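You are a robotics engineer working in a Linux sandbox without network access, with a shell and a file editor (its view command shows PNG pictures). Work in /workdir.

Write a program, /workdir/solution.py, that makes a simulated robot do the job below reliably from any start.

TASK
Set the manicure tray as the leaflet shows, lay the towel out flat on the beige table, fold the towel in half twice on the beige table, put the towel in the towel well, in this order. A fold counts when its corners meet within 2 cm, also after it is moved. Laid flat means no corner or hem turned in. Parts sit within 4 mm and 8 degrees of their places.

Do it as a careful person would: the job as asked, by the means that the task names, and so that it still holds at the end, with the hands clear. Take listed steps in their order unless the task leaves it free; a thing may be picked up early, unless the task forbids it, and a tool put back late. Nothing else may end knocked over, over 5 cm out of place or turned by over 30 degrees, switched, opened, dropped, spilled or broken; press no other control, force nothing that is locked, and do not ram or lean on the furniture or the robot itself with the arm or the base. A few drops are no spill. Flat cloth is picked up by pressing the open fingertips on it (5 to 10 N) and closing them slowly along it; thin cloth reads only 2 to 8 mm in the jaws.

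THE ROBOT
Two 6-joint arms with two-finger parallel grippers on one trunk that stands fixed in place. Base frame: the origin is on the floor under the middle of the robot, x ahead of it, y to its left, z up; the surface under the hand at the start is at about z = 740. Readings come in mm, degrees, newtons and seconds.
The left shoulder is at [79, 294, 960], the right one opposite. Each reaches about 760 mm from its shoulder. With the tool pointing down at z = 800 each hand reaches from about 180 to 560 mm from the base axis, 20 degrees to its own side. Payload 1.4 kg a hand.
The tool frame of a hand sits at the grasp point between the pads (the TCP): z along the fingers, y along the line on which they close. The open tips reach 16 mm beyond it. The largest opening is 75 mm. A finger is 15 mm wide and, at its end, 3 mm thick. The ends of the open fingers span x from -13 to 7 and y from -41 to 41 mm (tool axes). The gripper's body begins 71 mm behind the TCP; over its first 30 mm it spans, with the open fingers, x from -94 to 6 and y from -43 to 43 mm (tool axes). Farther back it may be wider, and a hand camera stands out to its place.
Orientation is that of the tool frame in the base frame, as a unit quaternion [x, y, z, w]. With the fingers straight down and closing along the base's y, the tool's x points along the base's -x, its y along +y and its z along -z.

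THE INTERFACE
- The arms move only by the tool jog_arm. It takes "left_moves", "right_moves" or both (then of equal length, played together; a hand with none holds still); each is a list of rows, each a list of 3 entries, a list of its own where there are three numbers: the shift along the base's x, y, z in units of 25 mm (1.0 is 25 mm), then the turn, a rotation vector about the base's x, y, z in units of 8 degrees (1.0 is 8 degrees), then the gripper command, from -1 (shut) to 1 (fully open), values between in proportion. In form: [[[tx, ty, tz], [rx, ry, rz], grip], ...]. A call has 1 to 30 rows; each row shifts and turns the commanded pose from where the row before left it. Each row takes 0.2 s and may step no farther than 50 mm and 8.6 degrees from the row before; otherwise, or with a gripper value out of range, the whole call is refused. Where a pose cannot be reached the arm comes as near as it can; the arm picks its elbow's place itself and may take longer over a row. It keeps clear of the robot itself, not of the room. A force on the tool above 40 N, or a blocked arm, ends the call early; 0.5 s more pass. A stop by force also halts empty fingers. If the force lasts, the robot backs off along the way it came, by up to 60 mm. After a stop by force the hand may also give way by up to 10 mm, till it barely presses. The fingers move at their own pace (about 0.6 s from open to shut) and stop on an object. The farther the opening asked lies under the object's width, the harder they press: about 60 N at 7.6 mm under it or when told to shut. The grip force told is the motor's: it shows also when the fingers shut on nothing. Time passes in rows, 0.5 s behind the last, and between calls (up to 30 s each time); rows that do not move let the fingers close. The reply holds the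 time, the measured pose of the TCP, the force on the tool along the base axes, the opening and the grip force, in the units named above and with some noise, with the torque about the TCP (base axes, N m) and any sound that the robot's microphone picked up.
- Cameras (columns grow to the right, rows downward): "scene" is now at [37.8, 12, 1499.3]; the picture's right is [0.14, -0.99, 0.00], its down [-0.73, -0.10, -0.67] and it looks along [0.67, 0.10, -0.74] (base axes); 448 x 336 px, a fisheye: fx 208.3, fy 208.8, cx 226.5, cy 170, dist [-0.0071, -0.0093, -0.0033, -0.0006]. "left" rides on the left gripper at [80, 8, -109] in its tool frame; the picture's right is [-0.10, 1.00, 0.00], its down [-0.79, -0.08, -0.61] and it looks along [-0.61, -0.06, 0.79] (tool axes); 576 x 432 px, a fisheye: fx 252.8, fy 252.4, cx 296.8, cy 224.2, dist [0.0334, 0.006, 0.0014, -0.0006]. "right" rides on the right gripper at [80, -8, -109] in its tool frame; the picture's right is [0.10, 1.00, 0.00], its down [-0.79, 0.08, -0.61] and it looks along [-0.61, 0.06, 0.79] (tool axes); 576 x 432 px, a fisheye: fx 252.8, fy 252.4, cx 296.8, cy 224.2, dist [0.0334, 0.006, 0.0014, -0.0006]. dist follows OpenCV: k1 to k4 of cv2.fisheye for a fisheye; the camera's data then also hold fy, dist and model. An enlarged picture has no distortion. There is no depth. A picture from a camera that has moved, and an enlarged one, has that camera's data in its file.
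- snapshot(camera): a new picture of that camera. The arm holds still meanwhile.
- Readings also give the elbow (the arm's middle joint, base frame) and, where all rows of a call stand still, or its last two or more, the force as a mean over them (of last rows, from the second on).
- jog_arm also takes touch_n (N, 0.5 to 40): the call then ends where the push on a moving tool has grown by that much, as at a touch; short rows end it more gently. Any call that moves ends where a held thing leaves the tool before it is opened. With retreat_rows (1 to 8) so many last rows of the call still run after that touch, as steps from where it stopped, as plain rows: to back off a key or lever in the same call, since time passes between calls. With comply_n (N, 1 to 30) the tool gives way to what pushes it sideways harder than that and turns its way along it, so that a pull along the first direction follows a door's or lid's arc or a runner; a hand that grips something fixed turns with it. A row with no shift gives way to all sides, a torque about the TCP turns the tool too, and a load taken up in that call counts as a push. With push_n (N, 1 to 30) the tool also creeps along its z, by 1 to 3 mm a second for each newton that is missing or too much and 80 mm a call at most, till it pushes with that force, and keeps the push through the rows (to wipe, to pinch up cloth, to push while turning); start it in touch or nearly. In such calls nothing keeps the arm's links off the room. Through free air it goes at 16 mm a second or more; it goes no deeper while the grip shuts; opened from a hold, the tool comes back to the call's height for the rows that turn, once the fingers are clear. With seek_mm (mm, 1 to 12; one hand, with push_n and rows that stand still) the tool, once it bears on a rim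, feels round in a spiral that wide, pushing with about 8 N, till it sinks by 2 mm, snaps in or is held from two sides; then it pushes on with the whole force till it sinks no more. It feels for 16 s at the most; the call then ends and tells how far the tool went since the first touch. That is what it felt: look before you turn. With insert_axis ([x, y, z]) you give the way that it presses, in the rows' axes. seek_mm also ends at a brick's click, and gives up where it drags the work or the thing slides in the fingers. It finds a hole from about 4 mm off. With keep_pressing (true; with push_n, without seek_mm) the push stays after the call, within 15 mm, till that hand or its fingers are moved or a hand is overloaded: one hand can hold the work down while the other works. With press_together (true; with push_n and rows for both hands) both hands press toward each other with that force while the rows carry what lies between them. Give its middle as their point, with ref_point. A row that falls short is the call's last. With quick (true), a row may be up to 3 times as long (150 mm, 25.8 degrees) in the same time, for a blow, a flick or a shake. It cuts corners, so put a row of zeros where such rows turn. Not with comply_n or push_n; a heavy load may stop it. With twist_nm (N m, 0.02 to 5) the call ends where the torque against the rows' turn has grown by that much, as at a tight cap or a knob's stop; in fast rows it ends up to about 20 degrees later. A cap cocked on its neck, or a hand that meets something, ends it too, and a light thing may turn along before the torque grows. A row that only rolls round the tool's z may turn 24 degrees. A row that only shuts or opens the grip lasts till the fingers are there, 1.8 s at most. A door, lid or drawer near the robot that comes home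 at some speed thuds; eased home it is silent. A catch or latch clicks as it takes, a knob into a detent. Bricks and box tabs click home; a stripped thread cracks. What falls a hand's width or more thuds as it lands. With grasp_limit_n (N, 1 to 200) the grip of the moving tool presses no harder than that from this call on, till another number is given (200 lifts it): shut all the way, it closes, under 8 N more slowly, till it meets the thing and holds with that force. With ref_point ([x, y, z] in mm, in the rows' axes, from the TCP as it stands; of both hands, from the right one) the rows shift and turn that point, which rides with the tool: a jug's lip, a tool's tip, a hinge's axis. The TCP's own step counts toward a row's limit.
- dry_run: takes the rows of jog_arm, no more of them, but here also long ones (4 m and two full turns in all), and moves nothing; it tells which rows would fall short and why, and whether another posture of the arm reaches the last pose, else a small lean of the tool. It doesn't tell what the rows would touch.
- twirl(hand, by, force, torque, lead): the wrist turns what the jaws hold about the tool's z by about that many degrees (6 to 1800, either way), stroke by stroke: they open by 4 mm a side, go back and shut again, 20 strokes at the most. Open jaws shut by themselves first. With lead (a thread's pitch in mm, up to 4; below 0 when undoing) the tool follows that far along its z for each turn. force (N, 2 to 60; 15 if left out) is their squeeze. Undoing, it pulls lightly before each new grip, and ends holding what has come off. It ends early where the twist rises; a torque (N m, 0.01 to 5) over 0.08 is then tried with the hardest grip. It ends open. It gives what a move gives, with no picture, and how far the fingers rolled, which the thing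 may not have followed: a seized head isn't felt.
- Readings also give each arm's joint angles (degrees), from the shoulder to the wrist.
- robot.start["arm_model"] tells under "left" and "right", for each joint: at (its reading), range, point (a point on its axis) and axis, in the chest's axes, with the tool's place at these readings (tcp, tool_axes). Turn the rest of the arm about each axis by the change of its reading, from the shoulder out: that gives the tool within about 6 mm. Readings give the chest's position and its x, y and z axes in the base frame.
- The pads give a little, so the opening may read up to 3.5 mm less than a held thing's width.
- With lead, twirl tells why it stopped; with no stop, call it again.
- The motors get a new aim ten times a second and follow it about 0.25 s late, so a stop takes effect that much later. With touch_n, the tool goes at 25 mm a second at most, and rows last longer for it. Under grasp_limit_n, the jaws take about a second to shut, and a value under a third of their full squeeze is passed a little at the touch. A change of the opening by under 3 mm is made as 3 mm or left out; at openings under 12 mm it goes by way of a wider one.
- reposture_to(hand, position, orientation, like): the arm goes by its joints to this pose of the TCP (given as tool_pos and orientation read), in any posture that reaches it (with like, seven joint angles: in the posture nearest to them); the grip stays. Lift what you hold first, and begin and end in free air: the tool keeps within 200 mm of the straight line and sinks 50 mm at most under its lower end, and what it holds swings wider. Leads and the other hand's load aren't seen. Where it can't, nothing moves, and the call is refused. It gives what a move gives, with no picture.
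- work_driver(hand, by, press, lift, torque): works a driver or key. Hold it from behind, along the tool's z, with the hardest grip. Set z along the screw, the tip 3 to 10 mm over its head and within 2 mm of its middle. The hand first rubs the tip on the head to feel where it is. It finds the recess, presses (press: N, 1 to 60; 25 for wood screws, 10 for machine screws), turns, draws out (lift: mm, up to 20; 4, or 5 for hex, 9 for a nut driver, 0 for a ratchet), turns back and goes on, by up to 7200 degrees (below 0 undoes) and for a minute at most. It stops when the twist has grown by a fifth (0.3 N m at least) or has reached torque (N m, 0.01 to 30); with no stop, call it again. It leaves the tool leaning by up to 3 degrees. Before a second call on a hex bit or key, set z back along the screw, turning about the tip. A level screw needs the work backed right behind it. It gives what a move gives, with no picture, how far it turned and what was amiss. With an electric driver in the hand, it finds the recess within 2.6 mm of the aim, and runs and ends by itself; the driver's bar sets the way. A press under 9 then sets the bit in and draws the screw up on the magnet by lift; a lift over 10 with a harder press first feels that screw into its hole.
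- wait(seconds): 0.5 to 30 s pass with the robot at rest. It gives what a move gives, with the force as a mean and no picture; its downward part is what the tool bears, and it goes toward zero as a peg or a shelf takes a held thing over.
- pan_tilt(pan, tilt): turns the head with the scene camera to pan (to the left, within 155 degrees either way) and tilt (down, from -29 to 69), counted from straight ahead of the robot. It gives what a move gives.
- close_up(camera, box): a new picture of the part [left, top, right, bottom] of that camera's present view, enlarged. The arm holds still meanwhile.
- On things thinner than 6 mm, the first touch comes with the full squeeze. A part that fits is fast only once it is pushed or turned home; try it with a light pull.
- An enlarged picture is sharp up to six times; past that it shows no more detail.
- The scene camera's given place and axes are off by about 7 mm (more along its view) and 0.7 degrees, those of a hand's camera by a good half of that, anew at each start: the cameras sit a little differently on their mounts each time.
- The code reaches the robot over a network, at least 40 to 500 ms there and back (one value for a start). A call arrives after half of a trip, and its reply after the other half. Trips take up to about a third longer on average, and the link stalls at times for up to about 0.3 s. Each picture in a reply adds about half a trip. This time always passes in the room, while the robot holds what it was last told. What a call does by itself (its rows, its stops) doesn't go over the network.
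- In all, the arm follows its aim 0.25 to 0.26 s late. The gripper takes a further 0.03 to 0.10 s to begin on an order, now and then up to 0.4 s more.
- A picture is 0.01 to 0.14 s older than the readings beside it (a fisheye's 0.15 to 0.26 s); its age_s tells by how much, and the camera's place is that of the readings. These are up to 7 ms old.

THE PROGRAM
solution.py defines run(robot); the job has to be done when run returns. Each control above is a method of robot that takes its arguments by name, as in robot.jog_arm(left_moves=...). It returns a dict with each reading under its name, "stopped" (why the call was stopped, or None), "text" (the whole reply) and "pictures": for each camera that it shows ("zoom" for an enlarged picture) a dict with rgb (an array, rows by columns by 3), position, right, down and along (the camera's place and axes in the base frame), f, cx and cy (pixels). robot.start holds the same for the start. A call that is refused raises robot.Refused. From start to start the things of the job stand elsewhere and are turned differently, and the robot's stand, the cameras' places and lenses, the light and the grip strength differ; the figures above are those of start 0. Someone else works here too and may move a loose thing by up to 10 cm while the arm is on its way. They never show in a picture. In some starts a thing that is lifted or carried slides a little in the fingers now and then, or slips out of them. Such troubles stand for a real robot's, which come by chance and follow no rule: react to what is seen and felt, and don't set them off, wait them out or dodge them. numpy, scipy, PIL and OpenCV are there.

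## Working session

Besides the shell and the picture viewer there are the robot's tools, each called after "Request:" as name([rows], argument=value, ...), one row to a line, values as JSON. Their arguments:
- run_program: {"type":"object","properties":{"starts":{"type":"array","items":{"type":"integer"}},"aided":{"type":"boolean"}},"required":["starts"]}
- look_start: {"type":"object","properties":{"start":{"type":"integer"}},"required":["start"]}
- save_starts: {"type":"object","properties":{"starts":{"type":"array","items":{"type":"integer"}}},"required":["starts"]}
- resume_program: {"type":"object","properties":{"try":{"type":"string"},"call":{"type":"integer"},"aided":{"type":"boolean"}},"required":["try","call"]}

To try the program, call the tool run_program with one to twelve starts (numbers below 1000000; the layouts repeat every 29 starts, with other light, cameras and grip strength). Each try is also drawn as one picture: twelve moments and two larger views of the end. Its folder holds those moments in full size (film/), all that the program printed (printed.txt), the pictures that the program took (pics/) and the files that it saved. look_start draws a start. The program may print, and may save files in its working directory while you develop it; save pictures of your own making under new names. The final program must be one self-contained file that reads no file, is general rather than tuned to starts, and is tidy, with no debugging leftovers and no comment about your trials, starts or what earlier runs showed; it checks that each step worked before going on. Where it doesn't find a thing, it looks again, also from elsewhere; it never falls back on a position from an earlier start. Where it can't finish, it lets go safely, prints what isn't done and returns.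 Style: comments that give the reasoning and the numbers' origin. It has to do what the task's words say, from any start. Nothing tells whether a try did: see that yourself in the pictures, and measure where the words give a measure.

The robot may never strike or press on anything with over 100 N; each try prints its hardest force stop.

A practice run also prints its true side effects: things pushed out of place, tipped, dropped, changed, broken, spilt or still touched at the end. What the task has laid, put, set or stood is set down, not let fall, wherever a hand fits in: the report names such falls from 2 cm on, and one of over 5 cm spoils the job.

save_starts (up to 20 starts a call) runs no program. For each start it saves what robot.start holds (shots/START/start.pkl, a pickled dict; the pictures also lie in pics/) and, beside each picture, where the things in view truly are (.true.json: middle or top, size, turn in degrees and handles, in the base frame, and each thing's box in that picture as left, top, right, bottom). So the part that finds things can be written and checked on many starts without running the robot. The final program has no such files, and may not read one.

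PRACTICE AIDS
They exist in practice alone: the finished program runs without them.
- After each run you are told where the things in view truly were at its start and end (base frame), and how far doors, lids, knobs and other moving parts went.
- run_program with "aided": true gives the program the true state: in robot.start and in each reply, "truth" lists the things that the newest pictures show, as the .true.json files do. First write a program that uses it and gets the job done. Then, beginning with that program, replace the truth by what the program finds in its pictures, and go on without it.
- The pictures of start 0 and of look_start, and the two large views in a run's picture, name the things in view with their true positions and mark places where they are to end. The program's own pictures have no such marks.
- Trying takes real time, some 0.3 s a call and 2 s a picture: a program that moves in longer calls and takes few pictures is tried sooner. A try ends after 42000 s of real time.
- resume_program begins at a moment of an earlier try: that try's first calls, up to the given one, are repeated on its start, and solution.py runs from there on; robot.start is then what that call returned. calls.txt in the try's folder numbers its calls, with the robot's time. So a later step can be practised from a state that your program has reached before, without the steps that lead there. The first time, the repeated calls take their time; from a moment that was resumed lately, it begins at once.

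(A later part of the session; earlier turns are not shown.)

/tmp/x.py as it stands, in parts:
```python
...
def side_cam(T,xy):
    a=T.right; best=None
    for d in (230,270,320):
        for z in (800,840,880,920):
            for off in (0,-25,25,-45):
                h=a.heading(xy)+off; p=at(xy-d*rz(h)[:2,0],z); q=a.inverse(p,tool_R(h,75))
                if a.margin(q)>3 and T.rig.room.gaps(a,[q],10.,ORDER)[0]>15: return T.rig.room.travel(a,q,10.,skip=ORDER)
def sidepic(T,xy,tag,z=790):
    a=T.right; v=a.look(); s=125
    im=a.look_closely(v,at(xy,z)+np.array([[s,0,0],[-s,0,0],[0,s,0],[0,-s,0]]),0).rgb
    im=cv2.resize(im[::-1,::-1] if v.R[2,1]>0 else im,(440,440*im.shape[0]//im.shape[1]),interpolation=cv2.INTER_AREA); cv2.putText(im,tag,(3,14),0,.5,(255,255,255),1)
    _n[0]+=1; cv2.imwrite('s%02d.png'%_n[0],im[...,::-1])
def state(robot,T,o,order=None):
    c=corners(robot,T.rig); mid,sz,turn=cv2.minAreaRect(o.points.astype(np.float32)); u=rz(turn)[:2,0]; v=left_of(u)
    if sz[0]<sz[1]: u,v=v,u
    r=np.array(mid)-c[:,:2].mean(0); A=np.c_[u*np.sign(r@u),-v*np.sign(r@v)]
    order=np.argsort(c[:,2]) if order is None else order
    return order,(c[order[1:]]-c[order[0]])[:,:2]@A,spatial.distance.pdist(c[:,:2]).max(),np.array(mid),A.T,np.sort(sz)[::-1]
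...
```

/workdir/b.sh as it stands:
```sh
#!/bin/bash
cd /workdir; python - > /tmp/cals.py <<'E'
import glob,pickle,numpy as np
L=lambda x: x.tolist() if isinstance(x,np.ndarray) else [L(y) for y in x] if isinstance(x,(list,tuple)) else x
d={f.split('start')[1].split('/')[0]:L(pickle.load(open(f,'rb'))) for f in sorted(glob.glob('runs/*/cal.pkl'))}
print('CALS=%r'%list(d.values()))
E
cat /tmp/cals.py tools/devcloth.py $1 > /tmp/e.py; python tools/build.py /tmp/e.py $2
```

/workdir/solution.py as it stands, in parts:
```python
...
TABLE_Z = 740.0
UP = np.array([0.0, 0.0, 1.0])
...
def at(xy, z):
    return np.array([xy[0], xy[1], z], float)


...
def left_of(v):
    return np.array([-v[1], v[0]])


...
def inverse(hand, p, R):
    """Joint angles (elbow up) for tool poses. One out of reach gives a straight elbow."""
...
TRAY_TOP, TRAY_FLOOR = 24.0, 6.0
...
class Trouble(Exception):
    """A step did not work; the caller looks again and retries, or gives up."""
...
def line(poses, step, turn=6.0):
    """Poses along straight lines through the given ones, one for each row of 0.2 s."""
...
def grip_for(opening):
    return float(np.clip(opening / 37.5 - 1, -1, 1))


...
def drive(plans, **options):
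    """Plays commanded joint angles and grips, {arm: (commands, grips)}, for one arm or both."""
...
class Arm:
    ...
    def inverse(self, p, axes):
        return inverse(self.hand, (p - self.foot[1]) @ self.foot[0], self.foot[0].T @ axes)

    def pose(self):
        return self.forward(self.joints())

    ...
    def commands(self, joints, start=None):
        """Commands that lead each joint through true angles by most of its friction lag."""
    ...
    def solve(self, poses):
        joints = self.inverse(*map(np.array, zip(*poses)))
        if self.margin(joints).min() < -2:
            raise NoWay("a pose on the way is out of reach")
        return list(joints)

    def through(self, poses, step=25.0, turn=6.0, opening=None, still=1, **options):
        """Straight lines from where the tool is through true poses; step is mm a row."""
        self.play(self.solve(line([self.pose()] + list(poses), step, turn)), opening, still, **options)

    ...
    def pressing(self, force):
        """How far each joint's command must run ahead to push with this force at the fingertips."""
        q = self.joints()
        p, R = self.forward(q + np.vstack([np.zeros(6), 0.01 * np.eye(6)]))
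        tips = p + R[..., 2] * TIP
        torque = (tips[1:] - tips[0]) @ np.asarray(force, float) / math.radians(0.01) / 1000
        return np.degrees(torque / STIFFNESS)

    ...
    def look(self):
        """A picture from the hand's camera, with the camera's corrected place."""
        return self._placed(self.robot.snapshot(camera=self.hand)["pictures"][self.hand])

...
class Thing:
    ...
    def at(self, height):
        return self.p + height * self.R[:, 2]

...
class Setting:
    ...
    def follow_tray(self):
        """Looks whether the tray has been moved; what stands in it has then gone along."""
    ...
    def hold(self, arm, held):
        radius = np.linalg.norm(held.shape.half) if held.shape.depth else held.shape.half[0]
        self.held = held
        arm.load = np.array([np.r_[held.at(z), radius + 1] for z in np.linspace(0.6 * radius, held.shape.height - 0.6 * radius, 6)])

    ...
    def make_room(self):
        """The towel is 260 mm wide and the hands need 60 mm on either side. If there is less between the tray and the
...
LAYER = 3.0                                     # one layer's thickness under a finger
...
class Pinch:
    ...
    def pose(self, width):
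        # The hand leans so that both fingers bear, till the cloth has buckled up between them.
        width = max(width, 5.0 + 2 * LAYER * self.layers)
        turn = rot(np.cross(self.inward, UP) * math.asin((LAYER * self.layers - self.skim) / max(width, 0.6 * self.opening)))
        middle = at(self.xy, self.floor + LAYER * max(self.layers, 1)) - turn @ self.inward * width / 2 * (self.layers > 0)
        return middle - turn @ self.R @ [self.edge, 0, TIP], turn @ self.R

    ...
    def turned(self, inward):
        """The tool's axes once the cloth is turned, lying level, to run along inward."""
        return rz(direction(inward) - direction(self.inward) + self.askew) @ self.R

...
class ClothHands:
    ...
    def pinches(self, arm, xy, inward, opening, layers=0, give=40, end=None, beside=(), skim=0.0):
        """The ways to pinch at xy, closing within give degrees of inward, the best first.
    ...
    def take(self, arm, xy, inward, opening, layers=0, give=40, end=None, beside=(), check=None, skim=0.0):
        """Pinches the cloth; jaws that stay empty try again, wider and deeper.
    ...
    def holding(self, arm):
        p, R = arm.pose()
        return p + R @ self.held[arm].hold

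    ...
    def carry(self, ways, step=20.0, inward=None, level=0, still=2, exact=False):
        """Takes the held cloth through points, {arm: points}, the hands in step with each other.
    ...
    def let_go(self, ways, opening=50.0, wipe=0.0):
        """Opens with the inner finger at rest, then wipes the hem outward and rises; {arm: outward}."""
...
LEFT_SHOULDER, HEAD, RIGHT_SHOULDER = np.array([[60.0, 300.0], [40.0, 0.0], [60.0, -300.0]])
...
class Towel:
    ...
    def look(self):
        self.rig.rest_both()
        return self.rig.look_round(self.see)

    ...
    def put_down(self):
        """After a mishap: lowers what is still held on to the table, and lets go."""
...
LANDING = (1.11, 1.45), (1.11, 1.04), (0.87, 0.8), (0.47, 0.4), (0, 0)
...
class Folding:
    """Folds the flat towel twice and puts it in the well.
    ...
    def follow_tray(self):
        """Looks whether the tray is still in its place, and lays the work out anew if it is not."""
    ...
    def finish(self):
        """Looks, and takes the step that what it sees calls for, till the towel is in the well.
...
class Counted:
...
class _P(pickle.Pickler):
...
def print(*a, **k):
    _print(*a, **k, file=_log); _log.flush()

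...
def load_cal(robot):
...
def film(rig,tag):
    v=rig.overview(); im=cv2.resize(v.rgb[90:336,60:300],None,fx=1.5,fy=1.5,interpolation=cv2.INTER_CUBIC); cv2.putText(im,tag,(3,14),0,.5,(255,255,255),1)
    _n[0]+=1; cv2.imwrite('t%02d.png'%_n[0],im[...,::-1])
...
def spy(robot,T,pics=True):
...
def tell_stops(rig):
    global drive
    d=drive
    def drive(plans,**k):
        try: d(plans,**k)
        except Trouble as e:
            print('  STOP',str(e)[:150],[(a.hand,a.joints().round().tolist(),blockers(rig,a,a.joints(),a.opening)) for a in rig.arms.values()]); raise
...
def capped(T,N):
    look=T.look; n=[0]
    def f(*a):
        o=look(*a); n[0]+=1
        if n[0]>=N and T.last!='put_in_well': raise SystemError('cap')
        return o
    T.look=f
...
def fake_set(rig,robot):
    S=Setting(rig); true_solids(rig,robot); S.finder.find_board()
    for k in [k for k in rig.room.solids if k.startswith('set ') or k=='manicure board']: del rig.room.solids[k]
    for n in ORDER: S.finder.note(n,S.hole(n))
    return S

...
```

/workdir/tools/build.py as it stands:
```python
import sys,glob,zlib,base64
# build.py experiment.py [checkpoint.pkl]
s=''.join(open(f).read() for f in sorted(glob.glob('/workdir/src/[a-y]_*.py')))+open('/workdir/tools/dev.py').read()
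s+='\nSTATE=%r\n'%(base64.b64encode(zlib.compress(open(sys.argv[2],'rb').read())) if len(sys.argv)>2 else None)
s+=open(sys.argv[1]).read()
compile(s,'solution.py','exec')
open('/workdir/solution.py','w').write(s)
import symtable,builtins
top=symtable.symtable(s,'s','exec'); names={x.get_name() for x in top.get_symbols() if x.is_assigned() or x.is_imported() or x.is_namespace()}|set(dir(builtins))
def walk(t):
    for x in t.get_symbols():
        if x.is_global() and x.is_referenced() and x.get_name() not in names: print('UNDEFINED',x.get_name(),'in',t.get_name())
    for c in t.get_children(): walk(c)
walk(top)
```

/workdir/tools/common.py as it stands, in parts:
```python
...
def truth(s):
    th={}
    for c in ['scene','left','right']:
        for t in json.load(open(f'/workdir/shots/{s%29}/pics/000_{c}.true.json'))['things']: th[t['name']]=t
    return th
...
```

View /workdir/v/m.png

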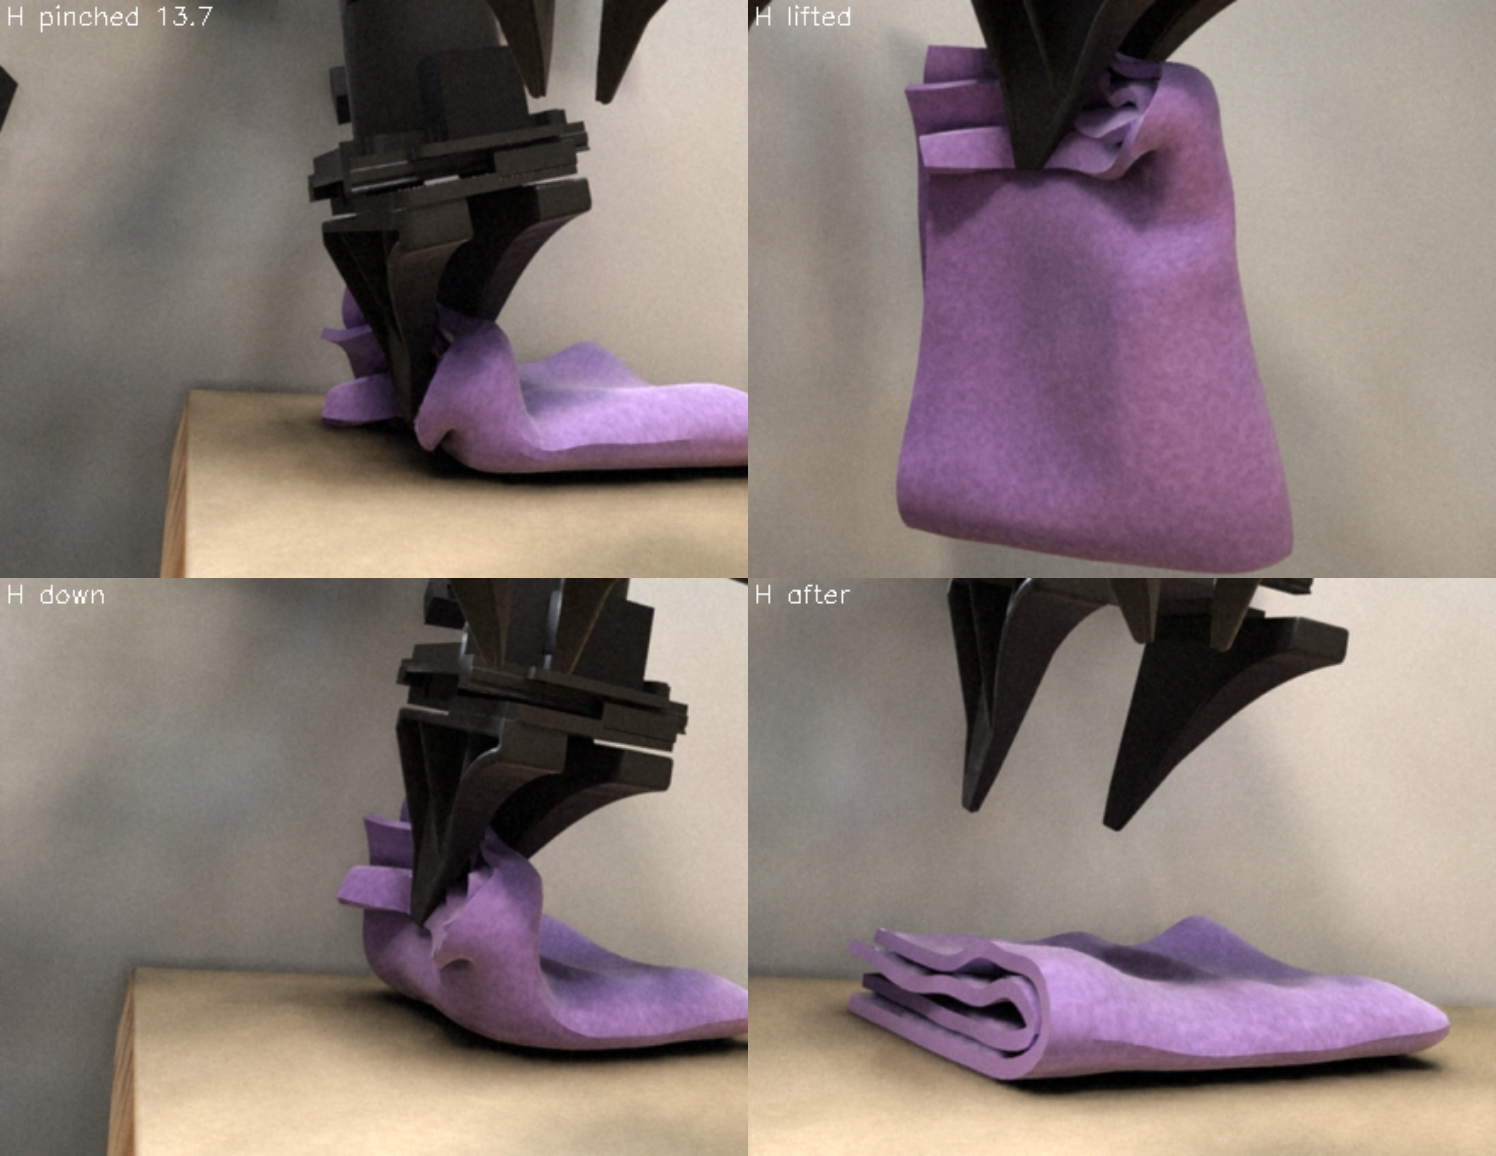

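```bash
cd /workdir && python - <<'E'
import cv2,numpy as np
ims=[cv2.imread('runs/073_start9/s0%d.png'%k) for k in (1,2,3,4)]
ims=[cv2.resize(cv2.convertScaleAbs(i[:340],alpha=1.6),None,fx=1.7,fy=1.7) for i in ims]
cv2.imwrite('v/m.png',np.vstack([np.hstack(ims[:2]),np.hstack(ims[2:])]))
E
sed -n 60,287p src/e_arm.py
```

```text
    pitch = r[1] + r[2] + r[3]
    lever = np.array([r[0], math.sin(r[1]), math.cos(r[1] + r[2]), math.sin(pitch), math.sin(r[4]) * math.cos(pitch),
                      math.sin(pitch) * math.sin(r[5]) + math.cos(pitch) * math.cos(r[5]) * math.sin(r[4])])
    return q + fix[:6] + fix[6:12] * lean + fix[12:18] * lever


def footing(hand, fix):
    """Turn and shift that take the arm's own frame to the frame of the table."""
    foot, R = np.array([60.0, 300.0 * SIDE[hand], 900.0]), rx(fix[21]) @ ry(fix[22])
    return R, foot + fix[18:21] - R @ foot


def drive(plans, **options):
    """Plays commanded joint angles and grips, {arm: (commands, grips)}, for one arm or both."""
    arms = list(plans)
    todo = [{arm: (forward(arm.hand, plans[arm][0][k]), float(plans[arm][1][k])) for arm in arms}
            for k in range(len(plans[arms[0]][0]))]
    while todo:
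        steps, last = [], {arm: (arm.command, arm.grip) for arm in arms}
        for step in todo:
            # A row may be 50 mm and 8.6 degrees long at the most.
            n = int(max(max(mm / 48.0, deg / 8.3) for mm, deg in (pose_gap(last[arm][0], step[arm][0]) for arm in arms))) + 1
            steps += [{arm: (between(last[arm][0], step[arm][0], (i + 1) / n), step[arm][1]) for arm in arms} for i in range(n)]
            last = step
        count = math.ceil(len(steps) / math.ceil(len(steps) / 30))
        moves = {arm.hand + "_moves": jog_rows(arm.command, [step[arm] for step in steps[:count]]) for arm in arms}
        reply = arms[0].robot.jog_arm(**moves, **options)
        for arm in arms:
            arm.command, arm.grip = steps[count - 1][arm]
            arm.read(reply)
        why = reply.get("stopped") or next((text for name, text in reply.items() if "out of reach" in name), None)
        if why:
            for arm in (arms[0], arms[0].other):
                arm.resume(reply)
            # Cloth that settles in the jaws ends a call just as a thing that falls out does.
            if "left the tool" not in why or min(arm.opening for arm in arms) < EMPTY:
                raise Trouble("the arm stopped: %s" % why)
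            count = int(re.search(r"row (\d+)", why).group(1))
        todo = steps[count:]


def allowed(ways):
    """Whether the robot's self-check passes these runs of true joint angles, {arm: joints}."""
    moves = {}
    for arm, joints in ways.items():
        picks = np.linspace(0, len(joints) - 1, min(len(joints), 30)).round().astype(int)
        moves[arm.hand + "_moves"] = jog_rows(arm.command, [(forward(arm.hand, arm.to_reading(joints[k])), arm.grip) for k in picks])
    try:
        return "would meet" not in arm.robot.dry_run(**moves)["text"]
    except arm.robot.Refused:
        return True


def jog_rows(pose, steps):
    rows = []
    for (p, R), grip in steps:
        rows.append([((p - pose[0]) / 25).tolist(), (np.degrees(rotvec(R @ pose[1].T)) / 8).tolist(), grip])
        pose = p, R
    return rows


class Arm:
    """Moves one arm through true poses, making up for its reading errors and its friction."""

    def __init__(self, robot, hand):
        self.robot, self.hand, self.other = robot, hand, None
        self.set_fix(CORRECTION_START.copy())
        self.grip = 1.0
        self.load = np.zeros((0, 4))            # spheres (tool axes, radius) over what it carries
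        self.command = self._read_pose(robot.start)
        self.lead = np.zeros(6)                 # how far the command leads each joint, as a share of its friction
        self.read(robot.start)
        view = View(robot.start["pictures"][hand])
        p, R = self.command
        self.mount = R.T @ (view.p - p), R.T @ view.R

    def set_fix(self, fix):
        self.fix, self.foot = fix, footing(self.hand, fix)

    def _read_pose(self, reply):
        return (np.array(reply[self.hand + "_tool_pos"], float),
                Rotation.from_quat(reply[self.hand + "_orientation"]).as_matrix())

    def read(self, reply):
        self.reply = {name: value for name, value in reply.items() if name.startswith(self.hand)}
        self.q = inverse(self.hand, *self._read_pose(reply))
        self.lag = inverse(self.hand, *self.command) - self.q
        self.trail, self.sag = friction(self.q)
        self.opening = float(reply[self.hand + "_opening"])
        self.force = np.array(reply[self.hand + "_contact_force"], float)

    def resume(self, reply):
        """A stop of either arm leaves both commands unknown; gives the present pose as a new one."""
        self.command, self.lead = self._read_pose(reply), np.zeros(6)
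        try:
            reply = self.robot.reposture_to(hand=self.hand, position=self.command[0].tolist(),
                                            orientation=list(reply[self.hand + "_orientation"]),
                                            like=list(reply[self.hand + "_joint angles"]))
        except self.robot.Refused:
            pass
        self.read(reply)

    @property
    def lean(self):
        """Which way each joint's play is taken up, from -1 to 1."""
        return np.clip((self.lag - self.sag) / (0.5 * self.trail), -1, 1)

    def joints(self):
        return corrected_joints(self.q, self.lean, self.fix)

    def forward(self, q):
        p, axes = forward(self.hand, np.asarray(q))
        return p @ self.foot[0].T + self.foot[1], self.foot[0] @ axes

    def inverse(self, p, axes):
        return inverse(self.hand, (p - self.foot[1]) @ self.foot[0], self.foot[0].T @ axes)

    def pose(self):
        return self.forward(self.joints())

    def heading(self, p):
        return math.degrees(math.atan2(p[1] - 300.0 * SIDE[self.hand], p[0] - 60.0))

    def camera_in_tool(self, fix=None):
        fix = self.fix if fix is None else fix
        return self.mount[0] + fix[23:26], rot(np.radians(fix[26:29])) @ self.mount[1]

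    def to_reading(self, q_true, lean=0.0):
        return q_true - (corrected_joints(q_true, lean, self.fix) - q_true)

    def margin(self, q):
        """Degrees left to the nearest joint limit at true joint angles, less for poses out of reach."""
        return joint_margin(q - self.fix[:6])

    def commands(self, joints, start=None):
        """Commands that lead each joint through true angles by most of its friction lag."""
        out, last = [], self.joints() if start is None else start
        for q in joints:
            moving = np.abs(q - last) > 0.04
            self.lead, last = np.where(moving, 0.85 * np.sign(q - last), self.lead), np.where(moving, q, last)
            trail, sag = friction(q)
            out.append(np.clip(self.to_reading(q, self.lead) + sag + self.lead * trail, JOINT_LOW + [1, 1, 20, 1, 1, 1], JOINT_HIGH - 1))
        return out

    def play(self, joints, opening=None, still=1, **options):
        commands = self.commands(joints)
        commands += commands[-1:] * still
        drive({self: (commands, [self.grip if opening is None else grip_for(opening)] * len(commands))}, **options)

    def solve(self, poses):
        joints = self.inverse(*map(np.array, zip(*poses)))
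        if self.margin(joints).min() < -2:
            raise NoWay("a pose on the way is out of reach")
        return list(joints)

    def through(self, poses, step=25.0, turn=6.0, opening=None, still=1, **options):
        """Straight lines from where the tool is through true poses; step is mm a row."""
        self.play(self.solve(line([self.pose()] + list(poses), step, turn)), opening, still, **options)

    def curve(self, corners, step=35.0, start=None):
        """Joint angles on straight lines in joint space, easing in and out."""
        joints, last = [], self.joints() if start is None else start
        for q in corners:
            mm, deg = pose_gap(forward(self.hand, last), forward(self.hand, q))
            n = int(1.3 * max(mm / step, deg / 7.0, np.abs(q - last).max() / 8.0)) + 1
            joints += [last + (q - last) * (k - 0.08 * math.sin(2 * math.pi * k)) for k in np.arange(1, n + 1) / n]
            last = q
        return joints

    def swing(self, corners, opening=None, step=35.0):
        self.play(self.curve(corners, step), opening)

    def settle(self, p, R, mm=0.8, tries=5):
        """Brings the tool at rest to a true pose in free air, joint by joint."""
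        want = self.solve([(p, R)])[0]
        for _ in range(tries):
            far, deg = pose_gap(self.pose(), (p, R))
            if far < mm and deg < 0.6 * mm:
                break
            miss = want - self.joints()
            # A joint that is already pulled the right way needs only the missing
            # angle; one that has to turn back must cross its dead band first.
            pull = (self.lag - self.sag) / self.trail
            there = np.abs(miss) < np.array([0.05, 0.05, 0.06, 0.12, 0.15, 0.25])
            self.lead = np.where(there, 0.7 * pull, np.where(pull * np.sign(miss) > 0.5, pull, 0.7 * np.sign(miss)))
            drive({self: ([self.q + np.where(there, 0.0, miss) + self.sag + self.lead * self.trail] * 2, [self.grip] * 2)})
        return pose_gap(self.pose(), (p, R))[0]

    def pressing(self, force):
        """How far each joint's command must run ahead to push with this force at the fingertips."""
        q = self.joints()
        p, R = self.forward(q + np.vstack([np.zeros(6), 0.01 * np.eye(6)]))
        tips = p + R[..., 2] * TIP
        torque = (tips[1:] - tips[0]) @ np.asarray(force, float) / math.radians(0.01) / 1000
        return np.degrees(torque / STIFFNESS)

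    def jaws(self, opening, rows=2, **options):
        """Sets the opening in mm while the arm holds still."""
        self.grip = grip_for(opening)
        still = [[[0, 0, 0], [0, 0, 0], self.grip]] * rows
        self.read(self.robot.jog_arm(**{self.hand + "_moves": still}, **options))
        return self.opening

    def _placed(self, pic):
        view = View(pic)
        p, R = self.pose()
        mount_p, mount_R = self.camera_in_tool()
        view.p, view.R = p + R @ mount_p, R @ mount_R
        return view

    def look(self):
        """A picture from the hand's camera, with the camera's corrected place."""
        return self._placed(self.robot.snapshot(camera=self.hand)["pictures"][self.hand])

    def look_closely(self, view, points, border=12):
        """An enlarged picture of the part of a view that holds these points."""
        box = box_around(view, points, border, 96)
        return self._placed(self.robot.close_up(camera=self.hand, box=box)["pictures"]["zoom"])


def box_around(view, points, border, least):
    """A square box inside the picture; least is the side at which enlarging stays sharp."""
    px = view.project(points)
    low, high = px.min(0), px.max(0)
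    size = np.array(view.rgb.shape[1::-1], float)
    half = min(max((high - low).max() / 2 + border, least / 2), size.min() / 2 - 1)
    middle = np.clip((low + high) / 2, half, size - half - 1)
    return [int(round(v)) for v in np.r_[middle - half, middle + half]]
```

View /workdir/v/m.png

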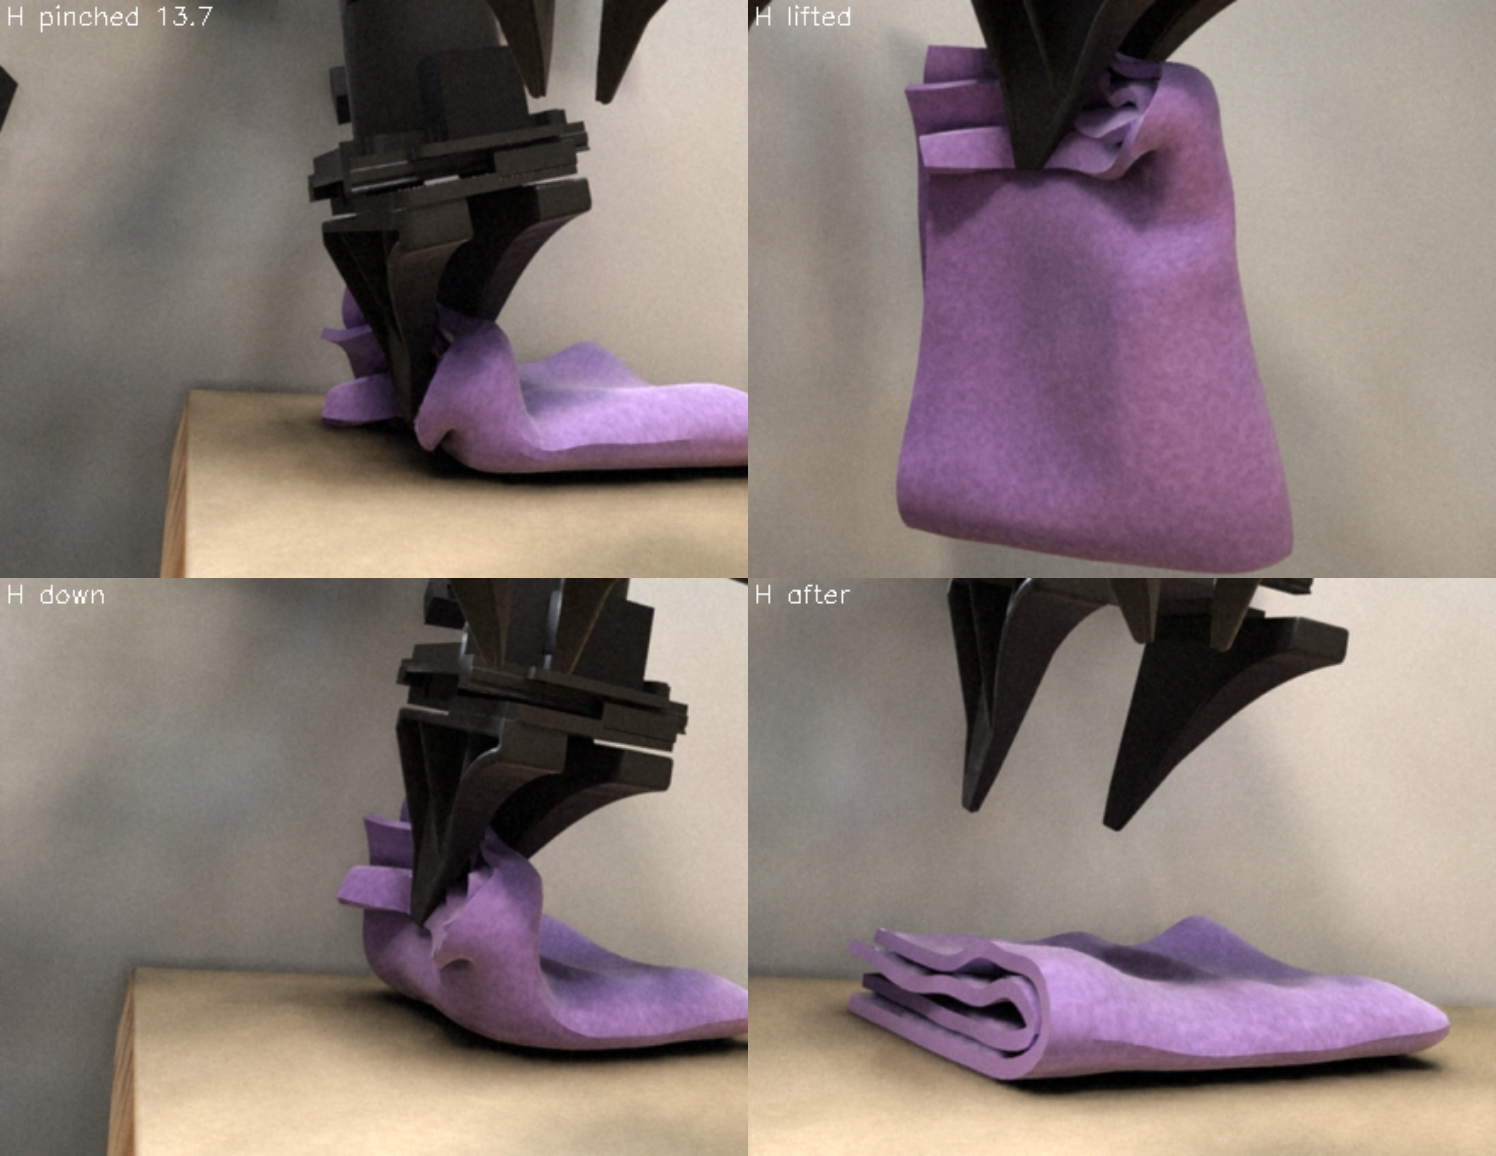

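```bash
cd /workdir && sed -n '/^def side_cam/,/^def grab/p' lib35.py | sed '$d' > lib39.py && cat >> lib39.py <<'E'
import copy
def unpinch(T,xy,inward,floor,force=3.,wide=72.):
    H=T.hands; a=T.left; p=H.held[a]; q=copy.copy(p); q.xy=xy; q.R=p.turned(inward); q.inward=q.R@p.R.T@p.inward; q.floor=floor
    ws=list(np.arange(a.opening+3,wide,5.))+[wide]*2
    P,R=q.pose(a.opening); way=a.commands(a.solve(line([a.pose(),(P,R)],5.0))); push=a.pressing([0,0,-force])
    q2=copy.copy(q); poses=[]
    for k,w in enumerate(ws):
        q2.skim=LAYER*q.layers*min(1,k/4); poses.append(q2.pose(w))
    run=a.commands(a.solve(poses),a.inverse(P,R))
    drive({a:(way+[way[-1]+push*k for k in (.5,1)]+[c+push for c in run],[a.grip]*(2+len(way))+[grip_for(w) for w in ws])})
    H.held.pop(a); P,R=a.pose(); a.through([(P+20*UP,R),(P+65*UP,R)],step=10.)
def transfer(T,S,pic,goal,leads,floor,edge=1,shift=0.,D=58.,release='drop',drop=36.):
    _,_,_,m,A,sz=S; H=T.hands; a=T.left
    inward=A[0] if edge==0 else -A[1]; across=A[1] if edge==0 else -A[0]; L=sz[edge]; hand=np.sign(across@left_of(inward))
    lever,hang=L/2-D,L-D; hold=m-lever*inward+shift*across,inward,D+15,4.7,10; landings=[]
    for lead in leads or [-inward]:
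        g=goal+shift*hand*left_of(-lead)
        way=[at(g+(lever-back*hang)*lead,floor+up*hang+drop) for back,up in LANDING]; way[0][2]=floor+hang+92
        end=max(way[1:],key=lambda point: np.linalg.norm(point[:2]-LEFT_SHOULDER)),-lead
        landings.append((min((p.cost for p in H.pinches(a,*hold,end)),default=np.inf)+25*len(landings),way,end))
    landings.sort(key=lambda l:l[0])
    if landings[0][0]>150: raise Trouble('no pinch')
    p=H.take(a,*hold,landings[0][2]); w=a.opening; pic('pinched %.1f'%w); over=hold[0]+.6*hang*inward
    H.carry({a:[at(hold[0]+10*inward,TABLE_Z+50),at(over,TABLE_Z+hang+15),at(over,TABLE_Z+hang+90)]},14,{a:inward},2); pic('lifted',850)
    for _,way,(_,inw) in landings:
        with contextlib.suppress(NoWay):
            H.carry({a:way[:1]},14,{a:inw},2); H.carry({a:way[1:]},12,{a:inw},2,exact=True); pic('down'); miss=(H.holding(a)-way[-1]).round().astype(int).tolist()
            if release=='pin': unpinch(T,way[-1][:2],inw,floor)
            else: H.let_go({a:-inw},*((72.,) if release=='wide' else ()))
            return 'w %.1f pitch %d cost %.0f'%(w,p.pitch,p.cost)+(' lead %d %s'%(round(-inw@leads[0]),miss) if leads else '')
    raise Trouble('no way')
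def series(robot,F,variants,pics):
    T=F.towel; o=T.look(); S=state(robot,T,o); spot=S[3]; print('START',S[1].round().astype(int).tolist(),'%.0f'%S[2],S[5].round())
    for name,k in variants:
        well=name[0]=='W'; on=pics and not well
        def pic(tag,z=790):
            if on: sidepic(T,T.hands.holding(T.left)[:2] if T.hands.held else spot,name+' '+tag,z)
            elif pics: film(T.rig,tag)
        if on:
            with contextlib.suppress(Trouble): side_cam(T,S[3])
        lw=-F.to_holes if k.get('edge',1) else left_of(F.to_holes)
        where=(F.well,[lw,-lw],TABLE_Z+TRAY_FLOOR) if well else (spot,None,TABLE_Z)
        try: note=transfer(T,S,pic,*where,**k); pic('after')
        except Trouble as e:
            note='TROUBLE %s'%str(e)[:80]; T.put_down()
            if 'no pinch' in note: print('VAR',name,note); continue
        T.last=name; o=T.look(); N=state(robot,T,o,S[0])
        print('VAR',name,'delta',(N[1]-S[1]).round().astype(int).tolist(),'gap %.0f -> %.0f'%(S[2],N[2]),N[5].round(),'top',robot.truth['towel']['top_z'],'miss',((N[3]-where[0])@N[4].T).round(),note,'t %d'%robot.t); S=N
        if S[2]>45 or well: break
_choose3=Folding.choose
def _choose4(F,*a):
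    r=_choose3(F,*a)
    if F.folds==2: raise KeyError
    return r
Folding.choose=_choose4
def trial(robot,V,pics):
    robot=Counted(robot); rig=load_cal(robot); tell_stops(rig); S=fake_set(rig,robot)
    try:
        S.make_room(); F=Folding(S); T=F.towel; F.follow_tray(); spy(robot,T,False); F.is_true=lambda o: True; look=T.look; capped(T,8); print('side',F.side)
        try: F.finish()
        except KeyError: T.look=look; series(robot,F,V,pics)
    except (Trouble,SystemError) as e: print('TROUBLE',e)
    except Exception:
        import traceback; print('EXC',traceback.format_exc()[-900:])
E
cat > exp39.py <<'E'
def run(robot):
    V=[('S0',dict()),('S30',dict(shift=30)),('Sp',dict(shift=15,release='pin')),('Hp',dict(edge=0,shift=15,release='pin'))]
    k=int(robot.start['left_tool_pos'][0]*10)%4
    trial(robot,(V*3)[k:k+3]+[('WS',dict(shift=15)),('WH',dict(edge=0,shift=15,release='pin'))],True)
E
cat lib39.py exp39.py > /tmp/x.py; ./b.sh /tmp/x.py; python -m pyflakes solution.py 2>/dev/null | head
```

```text
(no output)
```

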